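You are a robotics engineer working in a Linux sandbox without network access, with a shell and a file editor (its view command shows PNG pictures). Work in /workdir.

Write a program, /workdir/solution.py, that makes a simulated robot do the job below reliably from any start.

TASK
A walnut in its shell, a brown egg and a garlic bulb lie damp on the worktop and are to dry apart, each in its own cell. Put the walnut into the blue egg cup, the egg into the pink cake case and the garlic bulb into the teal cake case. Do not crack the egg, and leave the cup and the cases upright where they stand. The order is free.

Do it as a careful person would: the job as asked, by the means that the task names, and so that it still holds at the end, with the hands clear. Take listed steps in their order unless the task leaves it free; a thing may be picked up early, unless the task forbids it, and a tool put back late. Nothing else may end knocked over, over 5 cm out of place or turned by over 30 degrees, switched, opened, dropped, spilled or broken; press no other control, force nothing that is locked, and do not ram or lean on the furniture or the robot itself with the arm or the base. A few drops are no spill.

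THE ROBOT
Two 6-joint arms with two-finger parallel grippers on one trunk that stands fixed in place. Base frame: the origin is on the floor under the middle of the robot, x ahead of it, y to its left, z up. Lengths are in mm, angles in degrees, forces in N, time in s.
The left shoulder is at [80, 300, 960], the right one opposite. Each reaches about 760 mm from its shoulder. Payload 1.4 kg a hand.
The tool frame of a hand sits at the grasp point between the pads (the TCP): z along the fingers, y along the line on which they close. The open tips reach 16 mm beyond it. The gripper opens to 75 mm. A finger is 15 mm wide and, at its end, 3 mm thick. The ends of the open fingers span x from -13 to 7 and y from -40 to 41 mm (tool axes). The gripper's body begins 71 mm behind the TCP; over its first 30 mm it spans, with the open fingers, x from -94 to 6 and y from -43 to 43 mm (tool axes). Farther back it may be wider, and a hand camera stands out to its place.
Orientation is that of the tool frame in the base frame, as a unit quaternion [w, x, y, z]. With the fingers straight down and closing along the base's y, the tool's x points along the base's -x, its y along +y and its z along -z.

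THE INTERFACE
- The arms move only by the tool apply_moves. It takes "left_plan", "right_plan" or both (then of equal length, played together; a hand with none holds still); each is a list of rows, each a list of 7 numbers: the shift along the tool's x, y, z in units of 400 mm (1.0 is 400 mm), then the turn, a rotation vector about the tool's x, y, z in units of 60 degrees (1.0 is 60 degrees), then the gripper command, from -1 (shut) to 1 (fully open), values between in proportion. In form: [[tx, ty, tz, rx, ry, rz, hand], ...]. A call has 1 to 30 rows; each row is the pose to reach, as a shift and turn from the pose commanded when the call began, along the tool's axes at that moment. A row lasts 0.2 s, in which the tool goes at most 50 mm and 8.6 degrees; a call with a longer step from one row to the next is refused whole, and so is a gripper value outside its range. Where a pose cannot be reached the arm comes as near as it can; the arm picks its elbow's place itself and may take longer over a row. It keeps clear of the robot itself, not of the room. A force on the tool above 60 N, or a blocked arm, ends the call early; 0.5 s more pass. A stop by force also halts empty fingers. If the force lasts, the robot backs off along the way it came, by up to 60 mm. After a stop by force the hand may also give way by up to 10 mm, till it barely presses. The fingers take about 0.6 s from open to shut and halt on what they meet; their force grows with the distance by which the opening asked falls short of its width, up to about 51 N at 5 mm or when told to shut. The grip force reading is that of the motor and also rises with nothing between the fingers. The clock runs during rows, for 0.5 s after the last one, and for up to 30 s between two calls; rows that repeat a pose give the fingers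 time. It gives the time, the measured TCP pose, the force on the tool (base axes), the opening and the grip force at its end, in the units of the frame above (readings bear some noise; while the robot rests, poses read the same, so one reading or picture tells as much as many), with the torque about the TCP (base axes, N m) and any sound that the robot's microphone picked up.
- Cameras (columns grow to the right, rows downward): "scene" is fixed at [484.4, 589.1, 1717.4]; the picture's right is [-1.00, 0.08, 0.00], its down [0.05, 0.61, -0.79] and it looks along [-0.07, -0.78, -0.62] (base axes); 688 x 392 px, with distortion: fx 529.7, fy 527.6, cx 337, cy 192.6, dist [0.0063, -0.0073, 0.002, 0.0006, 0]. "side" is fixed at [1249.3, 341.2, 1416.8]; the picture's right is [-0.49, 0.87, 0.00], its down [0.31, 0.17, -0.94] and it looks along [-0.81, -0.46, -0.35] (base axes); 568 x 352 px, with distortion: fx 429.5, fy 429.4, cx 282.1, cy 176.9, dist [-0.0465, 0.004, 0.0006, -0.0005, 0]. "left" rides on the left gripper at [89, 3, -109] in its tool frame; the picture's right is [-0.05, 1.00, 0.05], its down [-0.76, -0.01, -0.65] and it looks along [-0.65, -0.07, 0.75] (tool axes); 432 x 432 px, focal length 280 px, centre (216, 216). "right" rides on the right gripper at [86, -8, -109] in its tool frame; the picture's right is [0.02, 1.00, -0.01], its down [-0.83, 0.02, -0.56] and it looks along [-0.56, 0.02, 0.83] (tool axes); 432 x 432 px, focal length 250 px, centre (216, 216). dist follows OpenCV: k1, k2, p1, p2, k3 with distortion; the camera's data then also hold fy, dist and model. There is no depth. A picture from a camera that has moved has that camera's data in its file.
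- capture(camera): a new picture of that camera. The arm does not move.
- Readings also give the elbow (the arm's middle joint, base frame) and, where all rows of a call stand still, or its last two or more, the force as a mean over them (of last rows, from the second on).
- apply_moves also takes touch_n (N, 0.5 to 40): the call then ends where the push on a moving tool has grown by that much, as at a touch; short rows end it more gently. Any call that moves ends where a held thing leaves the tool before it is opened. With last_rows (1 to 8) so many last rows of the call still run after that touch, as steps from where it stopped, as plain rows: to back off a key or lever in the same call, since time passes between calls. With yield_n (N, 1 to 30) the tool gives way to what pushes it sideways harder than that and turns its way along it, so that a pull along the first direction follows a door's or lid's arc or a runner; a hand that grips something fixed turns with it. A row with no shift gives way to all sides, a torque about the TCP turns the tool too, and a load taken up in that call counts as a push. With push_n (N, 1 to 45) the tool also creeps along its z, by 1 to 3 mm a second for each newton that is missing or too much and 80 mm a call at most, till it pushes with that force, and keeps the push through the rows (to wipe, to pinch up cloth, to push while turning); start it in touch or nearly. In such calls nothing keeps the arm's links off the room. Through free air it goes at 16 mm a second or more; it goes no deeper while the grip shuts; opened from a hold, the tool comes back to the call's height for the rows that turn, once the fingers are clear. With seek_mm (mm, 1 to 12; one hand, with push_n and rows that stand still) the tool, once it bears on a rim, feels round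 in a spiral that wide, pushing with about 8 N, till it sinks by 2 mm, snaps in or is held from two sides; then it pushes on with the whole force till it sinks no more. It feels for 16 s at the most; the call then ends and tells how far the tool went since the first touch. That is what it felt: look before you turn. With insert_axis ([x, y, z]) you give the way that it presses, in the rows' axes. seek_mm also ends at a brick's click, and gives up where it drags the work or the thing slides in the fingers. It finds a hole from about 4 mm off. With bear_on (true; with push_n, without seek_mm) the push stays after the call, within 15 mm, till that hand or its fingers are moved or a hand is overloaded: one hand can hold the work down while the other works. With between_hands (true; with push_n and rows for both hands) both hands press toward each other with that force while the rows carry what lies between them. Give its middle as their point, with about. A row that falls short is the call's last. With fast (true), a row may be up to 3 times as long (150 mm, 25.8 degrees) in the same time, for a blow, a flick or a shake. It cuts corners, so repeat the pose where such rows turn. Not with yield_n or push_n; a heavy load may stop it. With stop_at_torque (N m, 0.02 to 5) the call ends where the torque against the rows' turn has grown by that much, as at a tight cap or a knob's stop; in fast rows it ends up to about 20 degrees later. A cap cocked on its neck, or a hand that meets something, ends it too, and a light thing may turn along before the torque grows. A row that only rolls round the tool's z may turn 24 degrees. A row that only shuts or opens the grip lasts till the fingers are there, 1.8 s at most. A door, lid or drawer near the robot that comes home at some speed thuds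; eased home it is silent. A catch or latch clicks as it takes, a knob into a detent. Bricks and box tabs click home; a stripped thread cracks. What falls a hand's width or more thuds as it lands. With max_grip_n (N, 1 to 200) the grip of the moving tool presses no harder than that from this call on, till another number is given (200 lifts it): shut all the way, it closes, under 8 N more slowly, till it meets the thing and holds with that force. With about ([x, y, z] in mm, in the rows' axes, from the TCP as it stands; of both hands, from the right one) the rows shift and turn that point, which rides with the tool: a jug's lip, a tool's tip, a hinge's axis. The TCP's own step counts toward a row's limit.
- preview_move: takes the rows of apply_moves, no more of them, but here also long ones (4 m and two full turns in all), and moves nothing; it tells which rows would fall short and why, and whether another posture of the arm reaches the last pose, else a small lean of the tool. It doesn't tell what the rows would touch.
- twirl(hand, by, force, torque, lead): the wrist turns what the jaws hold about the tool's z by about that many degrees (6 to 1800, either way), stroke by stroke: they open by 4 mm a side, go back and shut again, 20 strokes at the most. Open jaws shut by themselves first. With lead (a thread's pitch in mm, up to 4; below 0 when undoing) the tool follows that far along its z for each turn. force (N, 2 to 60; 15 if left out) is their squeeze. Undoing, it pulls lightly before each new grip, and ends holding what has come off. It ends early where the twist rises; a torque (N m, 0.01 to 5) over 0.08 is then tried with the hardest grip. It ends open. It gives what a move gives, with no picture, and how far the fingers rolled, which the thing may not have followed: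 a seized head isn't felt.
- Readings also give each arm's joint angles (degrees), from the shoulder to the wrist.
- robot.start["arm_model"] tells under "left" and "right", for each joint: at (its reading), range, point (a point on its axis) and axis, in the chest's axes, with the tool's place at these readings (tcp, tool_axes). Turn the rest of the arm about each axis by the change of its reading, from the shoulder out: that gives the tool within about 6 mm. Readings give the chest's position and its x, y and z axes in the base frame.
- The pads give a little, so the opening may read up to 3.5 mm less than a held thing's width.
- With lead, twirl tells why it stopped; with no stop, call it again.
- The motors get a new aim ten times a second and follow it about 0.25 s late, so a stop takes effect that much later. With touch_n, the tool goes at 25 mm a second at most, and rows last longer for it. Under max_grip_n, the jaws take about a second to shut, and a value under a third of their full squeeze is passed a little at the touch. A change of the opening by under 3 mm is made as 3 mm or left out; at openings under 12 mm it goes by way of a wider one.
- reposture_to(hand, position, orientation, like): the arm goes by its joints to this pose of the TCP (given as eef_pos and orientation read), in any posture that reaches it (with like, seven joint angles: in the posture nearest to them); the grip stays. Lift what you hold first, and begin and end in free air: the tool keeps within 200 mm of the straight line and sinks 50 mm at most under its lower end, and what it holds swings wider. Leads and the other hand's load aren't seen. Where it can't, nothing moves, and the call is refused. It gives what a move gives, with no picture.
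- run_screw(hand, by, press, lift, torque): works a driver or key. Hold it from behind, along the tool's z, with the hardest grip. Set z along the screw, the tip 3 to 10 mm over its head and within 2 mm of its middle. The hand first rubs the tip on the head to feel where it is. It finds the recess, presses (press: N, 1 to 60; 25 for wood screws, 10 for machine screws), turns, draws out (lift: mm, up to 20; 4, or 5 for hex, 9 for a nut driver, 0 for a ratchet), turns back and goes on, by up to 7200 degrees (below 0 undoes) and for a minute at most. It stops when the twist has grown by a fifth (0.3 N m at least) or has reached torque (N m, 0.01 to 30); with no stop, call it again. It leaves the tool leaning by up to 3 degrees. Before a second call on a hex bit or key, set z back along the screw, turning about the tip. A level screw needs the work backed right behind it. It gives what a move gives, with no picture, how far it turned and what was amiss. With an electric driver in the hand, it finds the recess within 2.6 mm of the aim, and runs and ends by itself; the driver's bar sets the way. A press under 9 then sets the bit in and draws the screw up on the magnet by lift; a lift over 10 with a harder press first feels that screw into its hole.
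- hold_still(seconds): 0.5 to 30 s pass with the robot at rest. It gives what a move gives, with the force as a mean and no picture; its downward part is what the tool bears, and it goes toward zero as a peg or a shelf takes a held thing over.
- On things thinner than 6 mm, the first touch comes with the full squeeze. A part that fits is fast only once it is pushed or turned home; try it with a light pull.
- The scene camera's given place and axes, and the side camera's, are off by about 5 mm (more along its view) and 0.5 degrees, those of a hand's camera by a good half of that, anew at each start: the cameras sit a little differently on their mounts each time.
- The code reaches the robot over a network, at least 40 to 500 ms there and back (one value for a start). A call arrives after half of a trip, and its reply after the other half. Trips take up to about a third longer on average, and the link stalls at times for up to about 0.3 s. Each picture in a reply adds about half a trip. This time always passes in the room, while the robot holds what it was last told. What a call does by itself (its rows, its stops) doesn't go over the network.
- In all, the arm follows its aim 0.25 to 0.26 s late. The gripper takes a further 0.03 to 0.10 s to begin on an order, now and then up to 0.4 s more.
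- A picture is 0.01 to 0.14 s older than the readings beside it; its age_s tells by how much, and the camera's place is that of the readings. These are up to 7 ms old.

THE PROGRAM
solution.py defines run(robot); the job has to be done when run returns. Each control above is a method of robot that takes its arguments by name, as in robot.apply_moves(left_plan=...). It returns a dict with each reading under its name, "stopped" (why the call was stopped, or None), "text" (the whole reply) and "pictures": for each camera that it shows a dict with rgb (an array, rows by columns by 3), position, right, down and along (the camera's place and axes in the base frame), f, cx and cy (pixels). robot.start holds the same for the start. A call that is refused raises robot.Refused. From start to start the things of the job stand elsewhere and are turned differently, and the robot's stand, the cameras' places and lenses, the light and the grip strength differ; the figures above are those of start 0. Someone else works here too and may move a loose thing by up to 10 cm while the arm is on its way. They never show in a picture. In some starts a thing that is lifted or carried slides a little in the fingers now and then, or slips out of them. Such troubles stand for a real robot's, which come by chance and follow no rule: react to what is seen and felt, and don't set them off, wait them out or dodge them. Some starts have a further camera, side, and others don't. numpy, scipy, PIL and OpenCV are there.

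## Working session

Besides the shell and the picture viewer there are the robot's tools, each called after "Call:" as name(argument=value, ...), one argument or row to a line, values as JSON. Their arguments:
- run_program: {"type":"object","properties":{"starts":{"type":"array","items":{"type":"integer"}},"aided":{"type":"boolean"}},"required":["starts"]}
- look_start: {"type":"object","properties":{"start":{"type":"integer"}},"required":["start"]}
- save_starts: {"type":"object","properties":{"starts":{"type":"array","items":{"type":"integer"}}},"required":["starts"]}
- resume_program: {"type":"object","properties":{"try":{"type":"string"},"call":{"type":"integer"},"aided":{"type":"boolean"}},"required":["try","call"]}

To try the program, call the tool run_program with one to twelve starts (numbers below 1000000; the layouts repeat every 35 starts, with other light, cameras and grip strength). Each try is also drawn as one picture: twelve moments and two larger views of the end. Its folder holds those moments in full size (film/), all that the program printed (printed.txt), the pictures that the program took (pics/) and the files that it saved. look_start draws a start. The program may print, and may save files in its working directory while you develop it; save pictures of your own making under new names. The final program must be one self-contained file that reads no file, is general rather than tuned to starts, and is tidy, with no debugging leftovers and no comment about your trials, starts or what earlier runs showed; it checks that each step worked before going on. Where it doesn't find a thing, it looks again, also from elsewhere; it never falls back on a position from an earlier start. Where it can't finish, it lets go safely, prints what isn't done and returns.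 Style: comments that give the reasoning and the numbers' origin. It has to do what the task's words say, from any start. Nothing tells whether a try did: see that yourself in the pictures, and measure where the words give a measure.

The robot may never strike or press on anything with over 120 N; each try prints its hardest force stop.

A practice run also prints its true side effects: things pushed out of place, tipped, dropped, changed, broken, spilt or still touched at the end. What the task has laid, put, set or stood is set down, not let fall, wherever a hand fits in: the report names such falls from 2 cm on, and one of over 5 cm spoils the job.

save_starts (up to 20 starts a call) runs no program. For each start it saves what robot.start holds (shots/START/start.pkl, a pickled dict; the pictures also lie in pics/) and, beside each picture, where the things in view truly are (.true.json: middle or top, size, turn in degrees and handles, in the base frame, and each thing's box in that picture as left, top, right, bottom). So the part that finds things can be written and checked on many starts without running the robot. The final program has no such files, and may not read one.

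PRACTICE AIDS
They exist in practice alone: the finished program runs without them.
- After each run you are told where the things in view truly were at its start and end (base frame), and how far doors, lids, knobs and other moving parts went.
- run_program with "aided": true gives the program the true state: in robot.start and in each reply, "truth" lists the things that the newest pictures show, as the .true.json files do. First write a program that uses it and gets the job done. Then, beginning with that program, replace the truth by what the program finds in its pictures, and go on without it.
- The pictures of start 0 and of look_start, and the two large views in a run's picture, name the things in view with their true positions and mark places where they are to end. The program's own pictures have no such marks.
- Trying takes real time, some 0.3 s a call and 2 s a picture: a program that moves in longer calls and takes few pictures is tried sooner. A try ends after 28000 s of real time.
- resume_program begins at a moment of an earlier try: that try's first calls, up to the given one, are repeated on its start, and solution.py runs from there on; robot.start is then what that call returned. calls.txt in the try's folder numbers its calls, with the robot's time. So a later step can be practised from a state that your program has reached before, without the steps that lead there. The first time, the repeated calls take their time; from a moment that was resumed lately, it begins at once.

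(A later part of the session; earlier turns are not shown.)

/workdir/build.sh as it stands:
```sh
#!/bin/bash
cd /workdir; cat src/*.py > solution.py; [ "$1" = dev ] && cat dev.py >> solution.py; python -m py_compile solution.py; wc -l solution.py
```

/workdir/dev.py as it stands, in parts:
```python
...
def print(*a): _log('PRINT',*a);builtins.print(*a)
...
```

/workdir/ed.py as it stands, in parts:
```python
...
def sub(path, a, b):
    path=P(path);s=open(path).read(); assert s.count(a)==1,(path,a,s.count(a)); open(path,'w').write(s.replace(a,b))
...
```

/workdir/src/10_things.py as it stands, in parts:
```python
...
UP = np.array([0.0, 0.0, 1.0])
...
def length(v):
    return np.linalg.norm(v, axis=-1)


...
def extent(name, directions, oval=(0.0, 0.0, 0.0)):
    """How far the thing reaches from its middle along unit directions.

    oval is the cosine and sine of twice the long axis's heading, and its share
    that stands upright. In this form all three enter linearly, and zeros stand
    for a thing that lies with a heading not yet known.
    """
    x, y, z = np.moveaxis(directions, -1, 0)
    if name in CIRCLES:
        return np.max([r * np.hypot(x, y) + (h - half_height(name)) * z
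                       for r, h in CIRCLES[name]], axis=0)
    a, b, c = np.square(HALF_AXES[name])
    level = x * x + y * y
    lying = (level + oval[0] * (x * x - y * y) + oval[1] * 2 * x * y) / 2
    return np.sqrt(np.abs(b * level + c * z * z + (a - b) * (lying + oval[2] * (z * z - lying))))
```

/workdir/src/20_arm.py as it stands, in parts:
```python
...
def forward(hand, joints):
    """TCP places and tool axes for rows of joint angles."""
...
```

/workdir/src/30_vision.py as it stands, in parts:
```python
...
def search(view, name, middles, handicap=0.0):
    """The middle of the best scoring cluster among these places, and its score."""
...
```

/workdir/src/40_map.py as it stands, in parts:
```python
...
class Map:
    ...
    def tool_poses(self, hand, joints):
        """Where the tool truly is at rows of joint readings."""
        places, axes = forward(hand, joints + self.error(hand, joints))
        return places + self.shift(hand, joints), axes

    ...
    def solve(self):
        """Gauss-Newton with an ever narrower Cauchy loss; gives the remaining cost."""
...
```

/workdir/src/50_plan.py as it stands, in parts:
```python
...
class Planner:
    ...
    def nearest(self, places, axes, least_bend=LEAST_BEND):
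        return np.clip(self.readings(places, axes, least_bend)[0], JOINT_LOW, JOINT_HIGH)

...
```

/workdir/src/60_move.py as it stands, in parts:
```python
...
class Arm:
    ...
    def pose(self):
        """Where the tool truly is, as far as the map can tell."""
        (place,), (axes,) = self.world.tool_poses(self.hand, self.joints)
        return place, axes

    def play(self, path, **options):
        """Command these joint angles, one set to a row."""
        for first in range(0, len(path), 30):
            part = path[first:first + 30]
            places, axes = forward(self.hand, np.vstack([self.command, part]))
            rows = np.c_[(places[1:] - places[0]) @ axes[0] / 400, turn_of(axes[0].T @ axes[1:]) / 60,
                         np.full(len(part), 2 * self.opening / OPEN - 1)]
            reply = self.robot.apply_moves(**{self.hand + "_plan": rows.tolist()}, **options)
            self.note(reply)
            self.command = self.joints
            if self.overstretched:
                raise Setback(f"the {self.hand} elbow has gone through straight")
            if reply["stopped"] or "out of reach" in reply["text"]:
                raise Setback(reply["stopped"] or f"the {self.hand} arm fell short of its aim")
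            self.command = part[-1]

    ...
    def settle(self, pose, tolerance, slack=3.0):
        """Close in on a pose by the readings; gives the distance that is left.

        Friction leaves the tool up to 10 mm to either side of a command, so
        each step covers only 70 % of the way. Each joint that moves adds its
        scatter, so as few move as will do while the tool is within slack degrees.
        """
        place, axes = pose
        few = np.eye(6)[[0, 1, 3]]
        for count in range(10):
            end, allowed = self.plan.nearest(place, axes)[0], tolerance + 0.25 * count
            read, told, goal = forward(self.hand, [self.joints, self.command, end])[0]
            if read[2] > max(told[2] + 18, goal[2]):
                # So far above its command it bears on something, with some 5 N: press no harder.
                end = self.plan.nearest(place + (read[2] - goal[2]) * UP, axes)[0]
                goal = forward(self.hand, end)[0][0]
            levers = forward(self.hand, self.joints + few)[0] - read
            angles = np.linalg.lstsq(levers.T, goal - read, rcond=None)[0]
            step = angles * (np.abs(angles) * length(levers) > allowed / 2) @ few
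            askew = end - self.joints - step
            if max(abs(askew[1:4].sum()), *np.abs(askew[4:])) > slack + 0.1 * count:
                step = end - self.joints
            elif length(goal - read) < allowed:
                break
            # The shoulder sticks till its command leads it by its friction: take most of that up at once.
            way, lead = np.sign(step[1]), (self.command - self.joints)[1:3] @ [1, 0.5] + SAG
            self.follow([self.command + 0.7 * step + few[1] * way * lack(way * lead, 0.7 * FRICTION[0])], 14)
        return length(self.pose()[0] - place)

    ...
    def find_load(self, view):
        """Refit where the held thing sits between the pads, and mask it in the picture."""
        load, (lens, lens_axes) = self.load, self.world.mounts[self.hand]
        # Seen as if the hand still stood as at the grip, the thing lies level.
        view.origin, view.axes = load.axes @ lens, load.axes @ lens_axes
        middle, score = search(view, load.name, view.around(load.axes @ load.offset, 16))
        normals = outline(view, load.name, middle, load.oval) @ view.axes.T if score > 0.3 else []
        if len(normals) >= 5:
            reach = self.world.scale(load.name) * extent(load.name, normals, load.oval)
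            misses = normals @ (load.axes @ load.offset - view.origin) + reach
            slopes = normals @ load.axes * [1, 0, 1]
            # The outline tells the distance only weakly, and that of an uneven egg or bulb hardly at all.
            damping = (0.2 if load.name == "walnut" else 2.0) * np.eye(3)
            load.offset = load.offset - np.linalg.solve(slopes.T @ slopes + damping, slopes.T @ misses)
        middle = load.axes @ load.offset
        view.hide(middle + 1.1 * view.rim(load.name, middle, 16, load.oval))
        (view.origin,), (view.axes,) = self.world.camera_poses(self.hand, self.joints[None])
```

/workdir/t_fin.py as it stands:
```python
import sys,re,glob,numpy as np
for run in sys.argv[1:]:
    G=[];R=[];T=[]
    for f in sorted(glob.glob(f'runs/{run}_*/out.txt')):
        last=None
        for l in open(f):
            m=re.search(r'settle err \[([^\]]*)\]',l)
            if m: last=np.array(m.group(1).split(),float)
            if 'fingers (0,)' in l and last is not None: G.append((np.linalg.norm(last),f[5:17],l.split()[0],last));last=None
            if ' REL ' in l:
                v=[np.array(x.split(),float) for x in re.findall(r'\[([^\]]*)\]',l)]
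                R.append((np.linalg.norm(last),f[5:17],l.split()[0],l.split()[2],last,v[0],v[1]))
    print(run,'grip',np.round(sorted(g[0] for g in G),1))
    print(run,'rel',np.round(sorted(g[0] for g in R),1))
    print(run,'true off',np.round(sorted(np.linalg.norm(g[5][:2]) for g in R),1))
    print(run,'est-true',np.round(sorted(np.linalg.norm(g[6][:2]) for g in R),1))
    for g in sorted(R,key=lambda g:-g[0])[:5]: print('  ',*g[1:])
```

```bash
cd /workdir && cat > t_bias.py <<'E'
import sys,re,glob,numpy as np
np.set_printoptions(precision=1,suppress=True,linewidth=200)
D={}
for run in sys.argv[1:]:
    for f in sorted(glob.glob(f'runs/{run}_*/out.txt')):
        pl=None
        for l in open(f):
            if 'PLAN release' in l: pl=l
            if ' REL ' in l:
                v=[np.array(x.split(),float) for x in re.findall(r'\[([^\]]*)\]',l)]
                r=int(re.search(r' r (\d+)',pl).group(1));ch=np.array(re.findall(r'\[([^\]]*)\]',pl)[0].split(),float)
                if len(v)==3: D.setdefault(l.split()[2],[]).append((f[5:17],r,ch[1],*v))
for k,v in D.items():
    T=np.array([x[3] for x in v]);E=np.array([x[4] for x in v]);F=np.array([x[5] for x in v])
    print(k,len(v),'true',np.median(T,0),T.std(0),'est',np.median(E,0),E.std(0),'first',np.median(F,0),F.std(0))
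for x in sorted(D['garlic'],key=lambda x:x[1]): print(*x)
E
ls runs | sed 's/_.*//' | uniq -c | tail -14; python t_bias.py 036 037 038 039 040 042 043 044 045 046 048
```

```text
      1 035
      1 036
      1 037
      1 038
      1 039
      1 040
     12 041
      1 042
      3 043
      1 044
      8 045
     12 046
      1 047
     12 048
walnut 26 true [-1.8 -0.2 62. ] [2.7 1.  3.1] est [ 0.6 -0.1 -1.1] [2.4 0.8 1.6] first [-1.3  0.  -0.2] [2.4 0.8 1.9]
garlic 26 true [-1.9 -0.5 44. ] [4.7 2.7 3.5] est [ 1.1 -0.2 -0.8] [5.1 2.3 3.4] first [ 0.6 -0.1 -0.2] [3.4 2.  2.3]
egg 25 true [ 0.9 -0.3 45. ] [3.2 1.1 2.5] est [-2.8  0.3  0.7] [3.1 1.  1.7] first [-3.2  0.3  0.6] [3.3 1.  1.7]
048_start291 496 29.5 [ 3.4 -3.7 40. ] [-4.2  3.3  2.1] [-3.6  3.3  2.9]
048_start314 521 28.4 [-0.8 -0.5 41. ] [-0.4  0.6 -0.6] [-0.3  0.6  0.3]
046_start281 532 28.1 [-1.3  0.5 45. ] [ 1.2 -0.3 -1.6] [ 0.1 -0.3 -1.7]
045_start381 552 33.3 [-1.9 -0.5 43. ] [ 1.1 -0.1 -0.1] [ 1.7 -0.1  0.4]
045_start66/ 554 32.9 [-1.7 -1.5 44. ] [ 2.5 -1.  -0.9] [ 3.  -1.  -0.2]
046_start346 555 32.4 [-1.2  0.7 44. ] [ 1.1 -0.2  0.4] [ 0.7 -0.3 -0.3]
048_start302 568 33.8 [-2. -2. 44.] [-0.2  1.3 -0.1] [0.5 1.3 1. ]
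048_start309 589 37.3 [-11.   -0.2  44. ] [ 6.6 -0.2 -4.1] [ 6.  -0.2 -2. ]
046_start285 592 38.6 [ 1.1 -0.9 43. ] [-1.7  1.1  0.6] [-1.6  1.1  0.3]
046_start286 595 37.4 [ 1.2 -2.8 44. ] [-1.7  0.  -1.4] [-1.2  0.1 -1.2]
046_start282 605 41.4 [-1.9 -2.1 47. ] [ 1.8  0.6 -1.1] [ 2.1  0.6 -0. ]
048_start297 607 41.0 [-5.6  1.7 41. ] [-0.4 -6.4  1.6] [ 0.8 -6.4  3.3]
048_start288 625 44.8 [-9.3 -6.2 46. ] [ 7.9  4.9 -3.5] [ 8.1  4.9 -2. ]
046_start294 638 47.2 [ 3.5 -2.4 44. ] [-3.   1.4  0.1] [-3.1  1.4 -0.1]
048_start287 652 51.1 [ 2.  -0.4 45. ] [-1.2  0.8 -5.3] [-1.6  0.8 -1. ]
046_start284 692 60.2 [ 0.8 -1.2 47. ] [-2.4  2.9 -4.7] [-2.4  2.9 -1.6]
048_start289 697 61.6 [-1.8  1.3 47. ] [ 3.1 -0.4 -3.8] [-0.2 -0.4 -2.3]
048_start303 700 62.2 [-8.9 -1.5 43. ] [7.8 0.1 0.7] [8.  0.1 0.7]
048_start338 704 61.2 [-11.2   3.4  41. ] [ 7.6 -0.7  2.8] [ 8.  -0.7  1.8]
046_start303 705 63.2 [-8.  -0.5 42. ] [ 6.2 -1.5 -1.1] [ 7.1 -1.5  0.8]
046_start300 706 63.9 [-2.4  3.8 41. ] [ 1.3 -2.4 -3.4] [ 0.7 -0.1  8.5]
046_start283 709 65.4 [-2.   0.3 45. ] [ 3.1 -0.3 -5.1] [ 3.  -0.3 -1.9]
048_start318 712 64.6 [-4.9  0.7 51. ] [ 3.6 -0.2 -3.3] [ 2.9 -0.1 -1.9]
046_start261 726 68.7 [-2.  6. 48.] [-0.1 -1.9 -0. ] [-0.2 -1.6  1. ]
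048_start325 744 80.4 [10.  -0.1 54. ] [-18.1   5.9  11.9] [-1.   0.1 -1.5]
046_start290 748 74.2 [-4.7  6.6 53. ] [-2.  -2.2 -0.7] [-2.3 -3.1 -1.7]
```

```bash
cd /workdir && python - <<'E'
import cv2,numpy as np,re
ims=[]
for r in ('338','288','309','303'):
    L=open(f'runs/048_start{r}/out.txt').read().split('\n')
    k=[i for i,l in enumerate(L) if 'REL garlic' in l][0]
    vs=[l for l in L[:k] if ' VIEW ' in l and l.split()[4].endswith('t')]
    print(r,[' '.join(l.split()[:5]) for l in vs])
    n=int(vs[-1].split()[2]);ims.append(cv2.imread(f'runs/048_start{r}/v{n:03d}.jpg'))
cv2.imwrite('v/a.png',np.vstack([np.hstack(ims[:2]),np.hstack(ims[2:])]))
E
```

```text
338 ['0 VIEW 1 scene wbepgt', '0 VIEW 2 side wbepgt', '10 VIEW 3 scene wbepgt', '10 VIEW 4 side wbepgt', '65 VIEW 13 right .....t', '94 VIEW 20 right .....t']
288 ['0 VIEW 1 scene wbepgt', '0 VIEW 2 side wbe.gt', '8 VIEW 3 scene wbepgt', '8 VIEW 4 side wbepgt', '12 VIEW 5 right .....t', '36 VIEW 12 right .....t']
309 ['0 VIEW 1 scene wbepgt', '0 VIEW 2 side wbepgt', '8 VIEW 3 scene wbepgt', '8 VIEW 4 side wbepgt', '47 VIEW 11 right ..e..t', '50 VIEW 12 right ..epgt', '53 VIEW 13 right w.e.gt', '57 VIEW 14 right w...gt', '59 VIEW 15 right w...gt', '71 VIEW 18 right .....t']
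303 ['0 VIEW 1 scene wbepgt', '0 VIEW 2 side wbepgt', '8 VIEW 3 scene wbepgt', '8 VIEW 4 side wbepgt', '47 VIEW 13 right .....t', '73 VIEW 19 scene wbepgt', '73 VIEW 20 side wbepgt', '78 VIEW 21 right .....t', '99 VIEW 28 right .....t']
```

View /workdir/v/a.png

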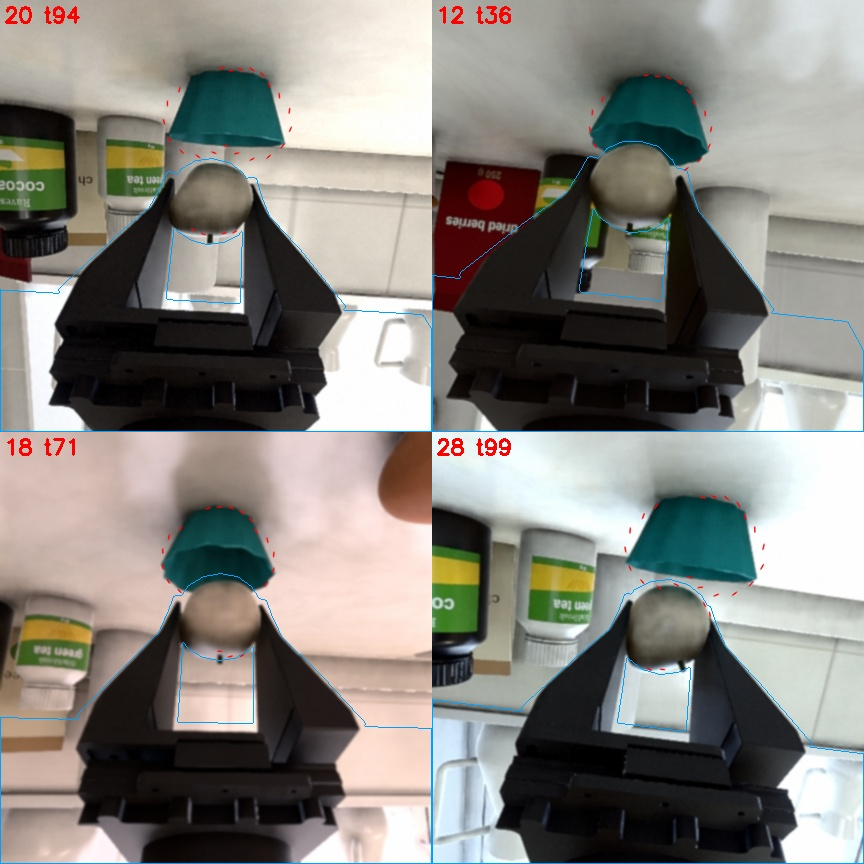

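```bash
cd /workdir && cp -r src old/src_v2a && cat ed.py && python - <<'E'
from ed import *
sub('60','''            read, told, goal = forward(self.hand, [self.joints, self.command, end])[0]
            if read[2] > max(told[2] + 18, goal[2]):
                # So far above its command it bears on something, with some 5 N: press no harder.
                end = self.plan.nearest(place + (read[2] - goal[2]) * UP, axes)[0]
                goal = forward(self.hand, end)[0][0]
            levers = forward(self.hand, self.joints + few)[0] - read
            angles = np.linalg.lstsq(levers.T, goal - read, rcond=None)[0]
''','''            here, told, goal = self.places([self.joints, self.command, end])
            if here[2] > max(told[2] + 18, goal[2]):
                # So far above its command it bears on something, with some 5 N: press no harder.
                end = self.plan.nearest(place + (here[2] - goal[2]) * UP, axes)[0]
                goal = self.places([end])[0]
            levers = self.places(self.joints + few) - here
            angles = np.linalg.lstsq(levers.T, goal - here, rcond=None)[0]
''')
sub('60','elif length(goal - read) < allowed:','elif length(goal - here) < allowed:')
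sub('60','''    def play(self, path, **options):''','''    def places(self, joints):
        return self.world.tool_poses(self.hand, np.array(joints))[0]

    def play(self, path, **options):''')
sub('60','''            load.offset = load.offset - np.linalg.solve(slopes.T @ slopes + damping, slopes.T @ misses)
''','''            slide = -np.linalg.solve(slopes.T @ slopes + damping, slopes.T @ misses)
            # Nothing slides upward: such a fit has taken the background for the thing.
            if self.pose()[1][2] @ slide < 5:
                load.offset = load.offset + slide
''')
sub('10','''    that stands upright. In this form all three enter linearly, and zeros stand
    for a thing that lies with a heading not yet known.''','''    that stands upright. In this form no angle wraps round in the fit, and zeros
    stand for a thing that lies with a heading not yet known.''')
E
./build.sh dev; grep -n "Close in on a pose" src/60*
```

```text
import os
os.chdir('/workdir')
import glob
P=lambda p: p if p.endswith('.py') else glob.glob(f'src/{p}*')[0]
def sub(path, a, b):
    path=P(path);s=open(path).read(); assert s.count(a)==1,(path,a,s.count(a)); open(path,'w').write(s.replace(a,b))
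def between(path,a,b,new):
    path=P(path);s=open(path).read(); i=s.index(a); j=s.index(b,i); open(path,'w').write(s[:i]+new+s[j:])
1548 solution.py
96:        """Close in on a pose by the readings; gives the distance that is left.
```

```bash
cd /workdir && cat runs/046_start303/printed.txt; grep -h "!!" runs/04[3-8]_*/out.txt | sed 's/^[0-9]* *//' | cut -c1-80 | sed 's/[0-9.]\+/N/g' | sort | uniq -c | sort -rn | head
```

```text
Setback: stopped in row 1 (right hand): the held thing left the tool; the commanded pose is now the measured one.
Setback: the fingers shut to 25 mm on the egg, not to 46.
Setback: the fingers shut to 6 mm on the egg, not to 50.
Setback: the fingers shut to 0 mm on the egg, not to 48.
Setback: the fingers shut to 1 mm on the egg, not to 48.
Setback: the fingers shut to 0 mm on the egg, not to 48.
Not done: the egg is not in the pink case.
      6 !! stopped in row N (right hand): the held thing left the tool; the commanded po
      1 !! right hand out of reach, approached as far as the arm can: row N (row N: the 
      1 !! heard: crash
```

Call:
run_program(
  starts=[297,325,338,292,293,295,296,298,299,301,304,305],
  aided=true,
)

```text
start 297: the program ran to its end; ended at 147 s after 111 calls; force stops 0; side effects: none; picture: runs/049_start297/film.png
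truly, at the start (base frame, mm): walnut middle [625.0, 263.0, 923.0], turned 125.0 degrees; egg cup middle [501.0, 369.0, 932.0], turned -56.0 degrees; egg middle [689.0, 299.0, 930.0], turned -164.0 degrees; silicone cake case middle [560.0, 209.0, 925.0], turned 68.0 degrees; garlic middle [674.0, 18.0, 930.0], turned 154.0 degrees; silicone cake case middle [658.0, 158.0, 925.0], turned 110.0 degrees; dishwasher program dial middle [452.0, 76.0, 777.0], turned to 0.0 degrees (shut 0.0, open 240.0); dishwasher start button middle [624.0, -105.0, 771.0], slid to -0.0 (shut 0.0, open 2.0); checked tea towel middle [242.0, 384.0, 599.0], its own corners [[180.0, 458.0, 353.0], [311.0, 316.0, 346.0], [317.0, 310.0, 529.0], [186.0, 459.0, 527.0]], 4% lying open; corner cupboard door middle [485.0, -404.0, 498.0], turned to 0.0 degrees (shut 0.0, open 100.0)
truly, at the end (base frame, mm): walnut middle [500.0, 369.0, 945.0], turned 140.0 degrees; egg cup middle [501.0, 369.0, 932.0], turned -56.0 degrees; egg middle [559.0, 211.0, 939.0], turned 126.0 degrees; silicone cake case middle [562.0, 209.0, 925.0], turned 62.0 degrees; garlic middle [656.0, 161.0, 932.0], turned 168.0 degrees; silicone cake case middle [658.0, 158.0, 925.0], turned 110.0 degrees; dishwasher program dial middle [452.0, 76.0, 777.0], turned to 0.0 degrees (shut 0.0, open 240.0)
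truly, parts that move: dishwasher program dial turns from 0 (shut) to 240 (open) degrees: 0 at the start, 0 to 0 on the way, 0 at the end; dishwasher start button slides from 0 (shut) to 2 (open) mm: -0 at the start, -0 to -0 on the way, -0 at the end; corner cupboard door turns from 0 (shut) to 100 (open) degrees: 0 at the start, 0 to 0 on the way, 0 at the end

start 325: the program ran to its end; ended at 156 s after 136 calls; force stops 0; side effects: none; picture: runs/049_start325/film.png
truly, at the start (base frame, mm): walnut middle [572.0, 11.0, 920.0], turned -145.0 degrees; egg cup middle [572.0, -88.0, 930.0], turned -37.0 degrees; egg middle [789.0, -188.0, 926.0], turned 29.0 degrees; silicone cake case middle [569.0, -175.0, 921.0], turned 169.0 degrees; garlic middle [524.0, -325.0, 926.0], turned 121.0 degrees; silicone cake case middle [814.0, -367.0, 921.0], turned -123.0 degrees; dishwasher start button middle [386.0, -417.0, 768.0], slid to -0.0 (shut 0.0, open 2.0); dishwasher program dial middle [387.0, -167.0, 774.0], turned to 0.0 degrees (shut 0.0, open 240.0); checked tea towel middle [447.0, 201.0, 596.0], its own corners [[453.0, 297.0, 350.0], [450.0, 104.0, 342.0], [450.0, 96.0, 526.0], [458.0, 294.0, 524.0]], 4% lying open; right sink cupboard door middle [522.0, 309.0, 497.0], turned to 0.0 degrees (shut 0.0, open 80.0); dishwasher door middle [430.0, -254.0, 464.0], turned to -0.0 degrees (shut 0.0, open 88.0)
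truly, at the end (base frame, mm): walnut middle [572.0, -89.0, 942.0], turned -149.0 degrees; egg cup middle [572.0, -88.0, 930.0], turned -37.0 degrees; egg middle [569.0, -175.0, 934.0], turned -16.0 degrees; silicone cake case middle [566.0, -175.0, 921.0], turned 165.0 degrees; garlic middle [816.0, -368.0, 930.0], turned 137.0 degrees; silicone cake case middle [815.0, -370.0, 921.0], turned -122.0 degrees; dishwasher start button middle [386.0, -417.0, 768.0], slid to -0.0 (shut 0.0, open 2.0); dishwasher program dial middle [387.0, -167.0, 774.0], turned to 0.0 degrees (shut 0.0, open 240.0); dishwasher power button middle [400.0, -67.0, 768.0], slid to -0.0 (shut 0.0, open 2.0)
truly, parts that move: dishwasher start button slides from 0 (shut) to 2 (open) mm: -0 at the start, -0 to -0 on the way, -0 at the end; dishwasher program dial turns from 0 (shut) to 240 (open) degrees: 0 at the start, 0 to 0 on the way, 0 at the end; right sink cupboard door turns from 0 (shut) to 80 (open) degrees: 0 at the start, 0 to 0 on the way, 0 at the end; dishwasher door turns from 0 (shut) to 88 (open) degrees: -0 at the start, -0 to -0 on the way, -0 at the end; dishwasher power button slides from 0 (shut) to 2 (open) mm: -0 at the start, -0 to -0 on the way, -0 at the end

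start 338: the program ran to its end; ended at 208 s after 144 calls; force stops 0; side effects: none; picture: runs/049_start338/film.png
truly, at the start (base frame, mm): walnut middle [626.0, 22.0, 915.0], turned 160.0 degrees; egg cup middle [506.0, 30.0, 925.0], turned 159.0 degrees; egg middle [765.0, -89.0, 921.0], turned 89.0 degrees; silicone cake case middle [524.0, -101.0, 916.0], turned 91.0 degrees; garlic middle [476.0, -397.0, 920.0], turned -156.0 degrees; silicone cake case middle [767.0, -336.0, 916.0], turned 88.0 degrees; dishwasher start button middle [369.0, -385.0, 762.0], slid to -0.0 (shut 0.0, open 2.0); dishwasher program dial middle [375.0, -135.0, 768.0], turned to 0.0 degrees (shut 0.0, open 240.0); dishwasher power button middle [389.0, -35.0, 762.0], slid to -0.0 (shut 0.0, open 2.0); checked tea towel middle [441.0, 232.0, 591.0], its own corners [[449.0, 328.0, 345.0], [442.0, 135.0, 337.0], [442.0, 127.0, 521.0], [454.0, 325.0, 519.0]], 4% lying open; right sink cupboard door middle [518.0, 339.0, 492.0], turned to 0.0 degrees (shut 0.0, open 80.0); dishwasher door middle [416.0, -222.0, 459.0], turned to -0.0 degrees (shut 0.0, open 88.0)
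truly, at the end (base frame, mm): walnut middle [504.0, 29.0, 937.0], turned 140.0 degrees; egg cup middle [505.0, 30.0, 925.0], turned 159.0 degrees; egg middle [523.0, -101.0, 933.0], turned 34.0 degrees; silicone cake case middle [523.0, -103.0, 916.0], turned 87.0 degrees; garlic middle [770.0, -334.0, 923.0], turned -105.0 degrees; silicone cake case middle [770.0, -334.0, 916.0], turned 90.0 degrees; dishwasher start button middle [369.0, -385.0, 762.0], slid to -0.0 (shut 0.0, open 2.0); dishwasher program dial middle [375.0, -135.0, 768.0], turned to 0.0 degrees (shut 0.0, open 240.0); dishwasher power button middle [389.0, -35.0, 762.0], slid to -0.0 (shut 0.0, open 2.0)
truly, parts that move: dishwasher start button slides from 0 (shut) to 2 (open) mm: -0 at the start, -0 to -0 on the way, -0 at the end; dishwasher program dial turns from 0 (shut) to 240 (open) degrees: 0 at the start, 0 to 0 on the way, 0 at the end; dishwasher power button slides from 0 (shut) to 2 (open) mm: -0 at the start, -0 to -0 on the way, -0 at the end; right sink cupboard door turns from 0 (shut) to 80 (open) degrees: 0 at the start, 0 to 0 on the way, 0 at the end; dishwasher door turns from 0 (shut) to 88 (open) degrees: -0 at the start, -0 to -0 on the way, -0 at the end; kettle lid turns from 0 (shut) to 82 (open) degrees: -0 at the start, -0 to -0 on the way, -0 at the end

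start 292: the program ran to its end; ended at 111 s after 112 calls; force stops 0; side effects: none; picture: runs/049_start292/film.png
truly, at the start (base frame, mm): walnut middle [540.0, -26.0, 914.0], turned -51.0 degrees; egg cup middle [564.0, -215.0, 924.0], turned -28.0 degrees; egg middle [648.0, -190.0, 921.0], turned -28.0 degrees; silicone cake case middle [482.0, -251.0, 916.0], turned 88.0 degrees; garlic middle [587.0, -438.0, 920.0], turned -86.0 degrees; silicone cake case middle [587.0, -573.0, 916.0], turned -62.0 degrees; dishwasher program dial middle [262.0, -235.0, 768.0], turned to 0.0 degrees (shut 0.0, open 240.0); dishwasher power button middle [279.0, -136.0, 762.0], slid to -0.0 (shut 0.0, open 2.0); checked tea towel middle [338.0, 129.0, 590.0], its own corners [[348.0, 225.0, 344.0], [337.0, 33.0, 337.0], [336.0, 24.0, 520.0], [353.0, 222.0, 518.0]], 4% lying open; right sink cupboard door middle [418.0, 234.0, 491.0], turned to 0.0 degrees (shut 0.0, open 80.0); dishwasher door middle [301.0, -324.0, 458.0], turned to -0.0 degrees (shut 0.0, open 88.0)
truly, at the end (base frame, mm): walnut middle [566.0, -215.0, 937.0], turned -29.0 degrees; egg cup middle [564.0, -215.0, 924.0], turned -28.0 degrees; egg middle [482.0, -250.0, 929.0], turned -12.0 degrees; silicone cake case middle [480.0, -250.0, 916.0], turned 80.0 degrees; garlic middle [588.0, -573.0, 924.0], turned -98.0 degrees; silicone cake case middle [587.0, -573.0, 916.0], turned -62.0 degrees; dishwasher program dial middle [262.0, -235.0, 768.0], turned to 0.0 degrees (shut 0.0, open 240.0); dishwasher power button middle [279.0, -136.0, 762.0], slid to -0.0 (shut 0.0, open 2.0)
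truly, parts that move: dishwasher program dial turns from 0 (shut) to 240 (open) degrees: 0 at the start, 0 to 0 on the way, 0 at the end; dishwasher power button slides from 0 (shut) to 2 (open) mm: -0 at the start, -0 to -0 on the way, -0 at the end; right sink cupboard door turns from 0 (shut) to 80 (open) degrees: 0 at the start, 0 to 0 on the way, 0 at the end; dishwasher door turns from 0 (shut) to 88 (open) degrees: -0 at the start, -0 to -0 on the way, -0 at the end

start 293: the program ran to its end; ended at 137 s after 106 calls; force stops 0; side effects: none; picture: runs/049_start293/film.png
truly, at the start (base frame, mm): walnut middle [649.0, -74.0, 918.0], turned 26.0 degrees; egg cup middle [512.0, 87.0, 927.0], turned -130.0 degrees; egg middle [710.0, -234.0, 924.0], turned -8.0 degrees; silicone cake case middle [479.0, -279.0, 918.0], turned 11.0 degrees; garlic middle [551.0, -242.0, 923.0], turned 83.0 degrees; silicone cake case middle [566.0, -370.0, 918.0], turned 41.0 degrees; dishwasher start button middle [327.0, -388.0, 765.0], slid to -0.0 (shut 0.0, open 2.0); dishwasher program dial middle [301.0, -139.0, 771.0], turned to 0.0 degrees (shut 0.0, open 240.0); checked tea towel middle [321.0, 233.0, 593.0], its own corners [[316.0, 329.0, 347.0], [334.0, 138.0, 339.0], [335.0, 129.0, 523.0], [321.0, 327.0, 521.0]], 4% lying open; right sink cupboard door middle [384.0, 349.0, 494.0], turned to 0.0 degrees (shut 0.0, open 80.0); dishwasher door middle [353.0, -220.0, 461.0], turned to -0.0 degrees (shut 0.0, open 88.0)
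truly, at the end (base frame, mm): walnut middle [513.0, 89.0, 939.0], turned 59.0 degrees; egg cup middle [512.0, 88.0, 927.0], turned -140.0 degrees; egg middle [479.0, -278.0, 935.0], turned 7.0 degrees; silicone cake case middle [479.0, -279.0, 918.0], turned 10.0 degrees; garlic middle [569.0, -372.0, 926.0], turned 73.0 degrees; silicone cake case middle [566.0, -372.0, 918.0], turned 37.0 degrees; dishwasher start button middle [327.0, -388.0, 765.0], slid to -0.0 (shut 0.0, open 2.0); dishwasher program dial middle [301.0, -139.0, 771.0], turned to 0.0 degrees (shut 0.0, open 240.0)
truly, parts that move: dishwasher start button slides from 0 (shut) to 2 (open) mm: -0 at the start, -0 to -0 on the way, -0 at the end; dishwasher program dial turns from 0 (shut) to 240 (open) degrees: 0 at the start, 0 to 0 on the way, 0 at the end; right sink cupboard door turns from 0 (shut) to 80 (open) degrees: 0 at the start, 0 to 0 on the way, 0 at the end; dishwasher door turns from 0 (shut) to 88 (open) degrees: -0 at the start, -0 to -0 on the way, -0 at the end

start 295: the program ran to its end; ended at 120 s after 107 calls; force stops 0; side effects: none; picture: runs/049_start295/film.png
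truly, at the start (base frame, mm): walnut middle [551.0, 48.0, 933.0], turned 3.0 degrees; egg cup middle [484.0, -23.0, 942.0], turned 9.0 degrees; egg middle [698.0, -132.0, 940.0], turned 33.0 degrees; silicone cake case middle [504.0, -184.0, 934.0], turned -114.0 degrees; garlic middle [403.0, -224.0, 939.0], turned 177.0 degrees; silicone cake case middle [698.0, -357.0, 934.0], turned -59.0 degrees; dishwasher start button middle [274.0, -382.0, 780.0], slid to -0.0 (shut 0.0, open 2.0); checked tea towel middle [280.0, 218.0, 609.0], its own corners [[258.0, 313.0, 363.0], [313.0, 129.0, 355.0], [312.0, 117.0, 539.0], [265.0, 310.0, 537.0]], 4% lying open; right sink cupboard door middle [321.0, 342.0, 510.0], turned to 14.4 degrees (shut 0.0, open 80.0); kettle base middle [204.0, -764.0, 931.0], turned -102.0 degrees; dishwasher door middle [313.0, -217.0, 477.0], turned to -0.0 degrees (shut 0.0, open 88.0); kettle middle [197.0, -795.0, 1033.0], turned -102.0 degrees
truly, at the end (base frame, mm): walnut middle [485.0, -23.0, 954.0], turned -20.0 degrees; egg cup middle [484.0, -23.0, 942.0], turned 9.0 degrees; egg middle [503.0, -185.0, 951.0], turned 17.0 degrees; silicone cake case middle [502.0, -185.0, 934.0], turned -118.0 degrees; garlic middle [701.0, -356.0, 942.0], turned 167.0 degrees; silicone cake case middle [700.0, -358.0, 934.0], turned -58.0 degrees; dishwasher start button middle [274.0, -382.0, 780.0], slid to -0.0 (shut 0.0, open 2.0); kettle base middle [204.0, -764.0, 931.0], turned -102.0 degrees; kettle middle [197.0, -795.0, 1033.0], turned -102.0 degrees; checked tea towel middle [280.0, 218.0, 609.0], its own corners [[258.0, 313.0, 363.0], [313.0, 129.0, 355.0], [312.0, 117.0, 539.0], [265.0, 310.0, 537.0]], 4% lying open
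truly, parts that move: dishwasher start button slides from 0 (shut) to 2 (open) mm: -0 at the start, -0 to -0 on the way, -0 at the end; right sink cupboard door turns from 0 (shut) to 80 (open) degrees: 14.4 at the start, 14.4 to 14.4 on the way, 14.4 at the end; dishwasher door turns from 0 (shut) to 88 (open) degrees: -0 at the start, -0 to -0 on the way, -0 at the end; kettle lid turns from 0 (shut) to 82 (open) degrees: -0 at the start, -0 to -0 on the way, -0 at the end; dishwasher power button slides from 0 (shut) to 2 (open) mm: -0 at the start, -0 to -0 on the way, -0 at the end

start 296: the program ran to its end; ended at 224 s after 183 calls; force stops 0; side effects: none; picture: runs/049_start296/film.png
truly, at the start (base frame, mm): walnut middle [796.0, -49.0, 915.0], turned 3.0 degrees; egg cup middle [736.0, 15.0, 924.0], turned 175.0 degrees; egg middle [716.0, -125.0, 921.0], turned -41.0 degrees; silicone cake case middle [538.0, -129.0, 916.0], turned -150.0 degrees; garlic middle [586.0, -316.0, 920.0], turned -136.0 degrees; silicone cake case middle [789.0, -308.0, 916.0], turned 178.0 degrees; dishwasher start button middle [424.0, -383.0, 763.0], slid to -0.0 (shut 0.0, open 2.0); dishwasher program dial middle [411.0, -133.0, 769.0], turned to 0.0 degrees (shut 0.0, open 240.0); checked tea towel middle [450.0, 237.0, 591.0], its own corners [[451.0, 334.0, 345.0], [459.0, 141.0, 337.0], [459.0, 133.0, 521.0], [456.0, 331.0, 519.0]], 4% lying open; right sink cupboard door middle [519.0, 350.0, 492.0], turned to 0.0 degrees (shut 0.0, open 80.0); dishwasher door middle [459.0, -217.0, 459.0], turned to -0.0 degrees (shut 0.0, open 88.0)
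truly, at the end (base frame, mm): walnut middle [735.0, 15.0, 933.0], turned 22.0 degrees; egg cup middle [736.0, 15.0, 924.0], turned 175.0 degrees; egg middle [538.0, -130.0, 934.0], turned -126.0 degrees; silicone cake case middle [538.0, -130.0, 916.0], turned -151.0 degrees; garlic middle [785.0, -318.0, 924.0], turned -113.0 degrees; silicone cake case middle [787.0, -317.0, 916.0], turned 175.0 degrees; dishwasher start button middle [424.0, -383.0, 763.0], slid to -0.0 (shut 0.0, open 2.0); dishwasher program dial middle [411.0, -133.0, 769.0], turned to 0.0 degrees (shut 0.0, open 240.0); dishwasher power button middle [418.0, -33.0, 763.0], slid to -0.0 (shut 0.0, open 2.0)
truly, parts that move: dishwasher start button slides from 0 (shut) to 2 (open) mm: -0 at the start, -0 to -0 on the way, -0 at the end; dishwasher program dial turns from 0 (shut) to 240 (open) degrees: 0 at the start, 0 to 0 on the way, 0 at the end; right sink cupboard door turns from 0 (shut) to 80 (open) degrees: 0 at the start, 0 to 0 on the way, 0 at the end; dishwasher door turns from 0 (shut) to 88 (open) degrees: -0 at the start, -0 to -0 on the way, -0 at the end; dishwasher power button slides from 0 (shut) to 2 (open) mm: -0 at the start, -0 to -0 on the way, -0 at the end

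start 298: the program ran to its end; ended at 136 s after 109 calls; force stops 0; side effects: none; picture: runs/049_start298/film.png
truly, at the start (base frame, mm): walnut middle [515.0, 138.0, 924.0], turned 40.0 degrees; egg cup middle [431.0, 103.0, 933.0], turned 166.0 degrees; egg middle [660.0, -119.0, 930.0], turned -13.0 degrees; silicone cake case middle [452.0, -35.0, 925.0], turned 32.0 degrees; garlic middle [568.0, -128.0, 929.0], turned -126.0 degrees; silicone cake case middle [560.0, -299.0, 925.0], turned 41.0 degrees; dishwasher start button middle [305.0, -341.0, 771.0], slid to -0.0 (shut 0.0, open 2.0); dishwasher program dial middle [289.0, -92.0, 777.0], turned to 0.0 degrees (shut 0.0, open 240.0); checked tea towel middle [324.0, 279.0, 599.0], its own corners [[324.0, 375.0, 353.0], [334.0, 183.0, 346.0], [334.0, 174.0, 529.0], [329.0, 373.0, 528.0]], 4% lying open; right sink cupboard door middle [392.0, 392.0, 501.0], turned to 0.0 degrees (shut 0.0, open 80.0); kettle base middle [249.0, -726.0, 921.0], turned -100.0 degrees; dishwasher door middle [338.0, -176.0, 467.0], turned to -0.0 degrees (shut 0.0, open 88.0)
truly, at the end (base frame, mm): walnut middle [432.0, 104.0, 945.0], turned 3.0 degrees; egg cup middle [431.0, 103.0, 933.0], turned 166.0 degrees; egg middle [454.0, -33.0, 941.0], turned 32.0 degrees; silicone cake case middle [453.0, -34.0, 925.0], turned 33.0 degrees; garlic middle [553.0, -298.0, 933.0], turned -149.0 degrees; silicone cake case middle [555.0, -299.0, 925.0], turned 41.0 degrees; dishwasher start button middle [305.0, -341.0, 771.0], slid to -0.0 (shut 0.0, open 2.0); dishwasher program dial middle [289.0, -92.0, 777.0], turned to 0.0 degrees (shut 0.0, open 240.0); kettle lid middle [249.0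, -730.0, 1125.0], turned to -0.0 degrees (shut 0.0, open 82.0); checked tea towel middle [324.0, 279.0, 599.0], its own corners [[324.0, 375.0, 353.0], [334.0, 183.0, 346.0], [334.0, 174.0, 529.0], [329.0, 373.0, 528.0]], 4% lying open; kettle base middle [249.0, -726.0, 921.0], turned -100.0 degrees
truly, parts that move: dishwasher start button slides from 0 (shut) to 2 (open) mm: -0 at the start, -0 to -0 on the way, -0 at the end; dishwasher program dial turns from 0 (shut) to 240 (open) degrees: 0 at the start, 0 to 0 on the way, 0 at the end; right sink cupboard door turns from 0 (shut) to 80 (open) degrees: 0 at the start, 0 to 0 on the way, 0 at the end; dishwasher door turns from 0 (shut) to 88 (open) degrees: -0 at the start, -0 to -0 on the way, -0 at the end; kettle lid turns from 0 (shut) to 82 (open) degrees: -0 at the start, -0 to -0 on the way, -0 at the end

start 299: the program ran to its end; ended at 146 s after 105 calls; force stops 0; side effects: none; picture: runs/049_start299/film.png
truly, at the start (base frame, mm): walnut middle [641.0, -22.0, 923.0], turned -63.0 degrees; egg cup middle [530.0, 121.0, 932.0], turned -24.0 degrees; egg middle [683.0, -176.0, 929.0], turned -35.0 degrees; silicone cake case middle [483.0, -178.0, 923.0], turned -137.0 degrees; garlic middle [479.0, -303.0, 928.0], turned 125.0 degrees; silicone cake case middle [600.0, -359.0, 923.0], turned 110.0 degrees; dishwasher start button middle [299.0, -369.0, 769.0], slid to -0.0 (shut 0.0, open 2.0); dishwasher program dial middle [300.0, -119.0, 775.0], turned to 0.0 degrees (shut 0.0, open 240.0); checked tea towel middle [360.0, 248.0, 598.0], its own corners [[366.0, 345.0, 352.0], [363.0, 152.0, 344.0], [363.0, 143.0, 528.0], [371.0, 342.0, 526.0]], 4%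 lying open; right sink cupboard door middle [436.0, 356.0, 499.0], turned to 0.0 degrees (shut 0.0, open 80.0); dishwasher door middle [343.0, -206.0, 466.0], turned to -0.0 degrees (shut 0.0, open 88.0)
truly, at the end (base frame, mm): walnut middle [533.0, 120.0, 946.0], turned -56.0 degrees; egg cup middle [532.0, 120.0, 932.0], turned -24.0 degrees; egg middle [483.0, -181.0, 936.0], turned -9.0 degrees; silicone cake case middle [480.0, -180.0, 923.0], turned -146.0 degrees; garlic middle [599.0, -359.0, 932.0], turned 120.0 degrees; silicone cake case middle [600.0, -359.0, 923.0], turned 110.0 degrees; dishwasher start button middle [299.0, -369.0, 769.0], slid to -0.0 (shut 0.0, open 2.0); dishwasher program dial middle [300.0, -119.0, 775.0], turned to 0.0 degrees (shut 0.0, open 240.0); checked tea towel middle [360.0, 248.0, 598.0], its own corners [[366.0, 345.0, 352.0], [363.0, 152.0, 344.0], [363.0, 143.0, 528.0], [371.0, 342.0, 526.0]], 4% lying open
truly, parts that move: dishwasher start button slides from 0 (shut) to 2 (open) mm: -0 at the start, -0 to -0 on the way, -0 at the end; dishwasher program dial turns from 0 (shut) to 240 (open) degrees: 0 at the start, 0 to 0 on the way, 0 at the end; right sink cupboard door turns from 0 (shut) to 80 (open) degrees: 0 at the start, 0 to 0 on the way, 0 at the end; dishwasher door turns from 0 (shut) to 88 (open) degrees: -0 at the start, -0 to -0 on the way, -0 at the end

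start 301: the program ran to its end; ended at 184 s after 137 calls; force stops 0; side effects: none; picture: runs/049_start301/film.png
truly, at the start (base frame, mm): walnut middle [636.0, 40.0, 917.0], turned -56.0 degrees; egg cup middle [444.0, 24.0, 927.0], turned 129.0 degrees; egg middle [687.0, -163.0, 923.0], turned 102.0 degrees; silicone cake case middle [430.0, -114.0, 918.0], turned 175.0 degrees; garlic middle [464.0, -245.0, 922.0], turned 42.0 degrees; silicone cake case middle [724.0, -294.0, 918.0], turned 46.0 degrees; dishwasher start button middle [324.0, -400.0, 763.0], slid to -0.0 (shut 0.0, open 2.0); dishwasher program dial middle [294.0, -152.0, 769.0], turned to 0.0 degrees (shut 0.0, open 240.0); dishwasher power button middle [294.0, -52.0, 763.0], slid to -0.0 (shut 0.0, open 2.0); checked tea towel middle [308.0, 220.0, 592.0], its own corners [[302.0, 316.0, 346.0], [323.0, 125.0, 338.0], [324.0, 116.0, 522.0], [307.0, 314.0, 520.0]], 4% lying open; plug middle [871.0, 228.0, 919.0], turned -49.0 degrees; right sink cupboard door middle [369.0, 337.0, 493.0], turned to 0.0 degrees (shut 0.0, open 80.0); dishwasher door middle [347.0, -233.0, 460.0], turned to -0.0 degrees (shut 0.0, open 88.0)
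truly, at the end (base frame, mm): walnut middle [445.0, 25.0, 939.0], turned -28.0 degrees; egg cup middle [444.0, 24.0, 927.0], turned 129.0 degrees; egg middle [431.0, -110.0, 930.0], turned 41.0 degrees; silicone cake case middle [429.0, -111.0, 918.0], turned 173.0 degrees; garlic middle [729.0, -297.0, 925.0], turned 22.0 degrees; silicone cake case middle [726.0, -295.0, 918.0], turned 45.0 degrees; dishwasher start button middle [324.0, -400.0, 763.0], slid to -0.0 (shut 0.0, open 2.0); dishwasher program dial middle [294.0, -152.0, 769.0], turned to 0.0 degrees (shut 0.0, open 240.0); dishwasher power button middle [294.0, -52.0, 763.0], slid to -0.0 (shut 0.0, open 2.0)
truly, parts that move: dishwasher start button slides from 0 (shut) to 2 (open) mm: -0 at the start, -0 to -0 on the way, -0 at the end; dishwasher program dial turns from 0 (shut) to 240 (open) degrees: 0 at the start, 0 to 0 on the way, 0 at the end; dishwasher power button slides from 0 (shut) to 2 (open) mm: -0 at the start, -0 to -0 on the way, -0 at the end; right sink cupboard door turns from 0 (shut) to 80 (open) degrees: 0 at the start, 0 to 0 on the way, 0 at the end; dishwasher door turns from 0 (shut) to 88 (open) degrees: -0 at the start, -0 to -0 on the way, -0 at the end

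start 304: the program ran to its end; ended at 127 s after 117 calls; force stops 0; side effects: none; picture: runs/049_start304/film.png
truly, at the start (base frame, mm): walnut middle [586.0, 102.0, 926.0], turned -7.0 degrees; egg cup middle [443.0, -2.0, 936.0], turned -77.0 degrees; egg middle [672.0, 26.0, 931.0], turned 1.0 degrees; silicone cake case middle [501.0, -87.0, 926.0], turned 18.0 degrees; garlic middle [538.0, -245.0, 930.0], turned 62.0 degrees; silicone cake case middle [663.0, -328.0, 926.0], turned 4.0 degrees; dishwasher start button middle [356.0, -358.0, 773.0], slid to -0.0 (shut 0.0, open 2.0); dishwasher program dial middle [326.0, -110.0, 779.0], turned to 0.0 degrees (shut 0.0, open 240.0); checked tea towel middle [340.0, 262.0, 601.0], its own corners [[334.0, 358.0, 355.0], [355.0, 167.0, 347.0], [356.0, 158.0, 531.0], [340.0, 356.0, 529.0]], 4% lying open; right sink cupboard door middle [401.0, 379.0, 502.0], turned to 0.0 degrees (shut 0.0, open 80.0); dishwasher door middle [380.0, -191.0, 469.0], turned to -0.0 degrees (shut 0.0, open 88.0); kettle base middle [322.0, -746.0, 923.0], turned -97.0 degrees
truly, at the end (base frame, mm): walnut middle [444.0, -1.0, 949.0], turned -16.0 degrees; egg cup middle [443.0, -2.0, 936.0], turned -77.0 degrees; egg middle [505.0, -89.0, 938.0], turned -32.0 degrees; silicone cake case middle [502.0, -88.0, 926.0], turned 25.0 degrees; garlic middle [666.0, -328.0, 934.0], turned 57.0 degrees; silicone cake case middle [663.0, -328.0, 926.0], turned 4.0 degrees; dishwasher start button middle [356.0, -358.0, 773.0], slid to -0.0 (shut 0.0, open 2.0); dishwasher program dial middle [326.0, -110.0, 779.0], turned to 0.0 degrees (shut 0.0, open 240.0)
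truly, parts that move: dishwasher start button slides from 0 (shut) to 2 (open) mm: -0 at the start, -0 to -0 on the way, -0 at the end; dishwasher program dial turns from 0 (shut) to 240 (open) degrees: 0 at the start, 0 to 0 on the way, 0 at the end; right sink cupboard door turns from 0 (shut) to 80 (open) degrees: 0 at the start, 0 to 0 on the way, 0 at the end; dishwasher door turns from 0 (shut) to 88 (open) degrees: -0 at the start, -0 to -0 on the way, -0 at the end

start 305: the program ran to its end; ended at 197 s after 166 calls; force stops 0; side effects: none; picture: runs/049_start305/film.png
truly, at the start (base frame, mm): walnut middle [616.0, -40.0, 914.0], turned -26.0 degrees; egg cup middle [568.0, 94.0, 923.0], turned 172.0 degrees; egg middle [596.0, -117.0, 921.0], turned -141.0 degrees; silicone cake case middle [504.0, -71.0, 916.0], turned 39.0 degrees; garlic middle [553.0, -371.0, 920.0], turned 23.0 degrees; silicone cake case middle [777.0, -270.0, 916.0], turned 0.0 degrees; dishwasher start button middle [342.0, -382.0, 762.0], slid to -0.0 (shut 0.0, open 2.0); dishwasher program dial middle [355.0, -132.0, 768.0], turned to 0.0 degrees (shut 0.0, open 240.0); dishwasher power button middle [372.0, -33.0, 762.0], slid to -0.0 (shut 0.0, open 2.0); checked tea towel middle [432.0, 232.0, 590.0], its own corners [[442.0, 328.0, 344.0], [430.0, 136.0, 336.0], [429.0, 127.0, 520.0], [447.0, 325.0, 518.0]], 4% lying open; right sink cupboard door middle [512.0, 337.0, 491.0], turned to 0.0 degrees (shut 0.0, open 80.0); dishwasher door middle [394.0, -221.0, 458.0], turned to -0.0 degrees (shut 0.0, open 88.0)
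truly, at the end (base frame, mm): walnut middle [567.0, 94.0, 936.0], turned 161.0 degrees; egg cup middle [568.0, 94.0, 923.0], turned 172.0 degrees; egg middle [500.0, -73.0, 928.0], turned -133.0 degrees; silicone cake case middle [502.0, -72.0, 916.0], turned 40.0 degrees; garlic middle [780.0, -271.0, 923.0], turned 14.0 degrees; silicone cake case middle [778.0, -269.0, 916.0], turned -3.0 degrees; dishwasher start button middle [342.0, -382.0, 762.0], slid to -0.0 (shut 0.0, open 2.0); dishwasher program dial middle [355.0, -132.0, 768.0], turned to 0.0 degrees (shut 0.0, open 240.0); dishwasher power button middle [372.0, -33.0, 762.0], slid to -0.0 (shut 0.0, open 2.0)
truly, parts that move: dishwasher start button slides from 0 (shut) to 2 (open) mm: -0 at the start, -0 to -0 on the way, -0 at the end; dishwasher program dial turns from 0 (shut) to 240 (open) degrees: 0 at the start, 0 to 0 on the way, 0 at the end; dishwasher power button slides from 0 (shut) to 2 (open) mm: -0 at the start, -0 to -0 on the way, -0 at the end; right sink cupboard door turns from 0 (shut) to 80 (open) degrees: 0 at the start, 0 to 0 on the way, 0 at the end; dishwasher door turns from 0 (shut) to 88 (open) degrees: -0 at the start, -0 to -0 on the way, -0 at the end
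Setback: stopped in row 12 (right hand): the held thing left the tool; the commanded pose is now the measured one.
Setback: the garlic is not seen in the teal case.
```

```bash
cd /workdir && python t_fin.py 049 | head -12; grep -n "PRINT" runs/049_start305/out.txt; python - <<'E'
from ed import *
sub('60','Close in on a pose by the readings; gives','Close in on a pose step by step; gives')
E
./build.sh && cp solution.py old/solution_v2.py && cp -r src old/src_v2 && tail -5 solution.py && python - <<'E'
import ast,collections,re
s=open('/workdir/solution.py').read();t=ast.parse(s)
names=[n.name for n in ast.walk(t) if isinstance(n,(ast.FunctionDef,ast.ClassDef))]+[x.id for n in t.body if isinstance(n,ast.Assign) for x in ast.walk(n.targets[0]) if isinstance(x,ast.Name)]
print('unused',[n for n in names if len(re.findall(r'\b'+n+r'\b',s))<2], 'truth' in s, 'open(' in s)
E
```

```text
049 grip [0.5 0.7 0.7 0.7 0.8 0.9 0.9 1.  1.  1.1 1.1 1.1 1.1 1.1 1.2 1.2 1.3 1.3
 1.3 1.4 1.4 1.4 1.5 1.5 1.5 1.6 1.6 1.6 1.7 1.7 1.7 1.7 1.7 1.7 1.8 1.8
 2.  2.1 2.1 2.3 2.4 2.7 3. ]
049 rel [0.4 0.5 0.7 0.7 0.8 0.8 0.8 0.9 0.9 0.9 1.  1.  1.  1.1 1.1 1.1 1.2 1.2
 1.3 1.3 1.3 1.3 1.4 1.5 1.5 1.5 1.6 1.7 1.7 1.8 1.9 1.9 1.9 1.9 2.2 2.6]
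049 true off [0.  1.  1.  1.  1.  1.  1.  1.  1.  1.  1.4 1.4 1.4 1.5 2.  2.  2.2 2.2
 2.3 3.  3.2 3.6 3.6 3.6 3.6 3.6 3.6 4.1 4.1 4.2 5.  5.  6.3 6.3 6.7 7.3]
049 est-true [0.3 0.8 0.9 0.9 0.9 1.4 1.4 1.4 1.6 1.7 1.7 1.8 2.  2.3 2.3 2.3 2.3 2.4
 2.4 2.4 2.5 2.8 3.2 3.7 3.7 4.1 4.2 4.5 5.2 5.3 5.3 5.5 6.  6.7 7.5 8.4]
   049_start293 127 egg [-1.3 -0.1 -2.3] [ 1.  -0.1 42. ] [-4.5 -0.  -1.5]
   049_start305 82 egg [0.5 0.7 2. ] [-0.4  1.4 50. ] [-0.9 -1.1  0.2]
   049_start296 168 egg [-1.6 -0.3 -1. ] [ 0.  0. 34.] [-3.7  0.3  1.4]
30:36 PRINT Setback: stopped in row 12 (right hand): the held thing left the tool; the commanded pose is now the measured one.
42:46 PRINT Setback: the garlic is not seen in the teal case.
1463 solution.py
                print(f"Not done: the {thing} is not in the {JOBS[thing]}.")


def run(robot):
    Job(robot).work()
unused [] False False
```

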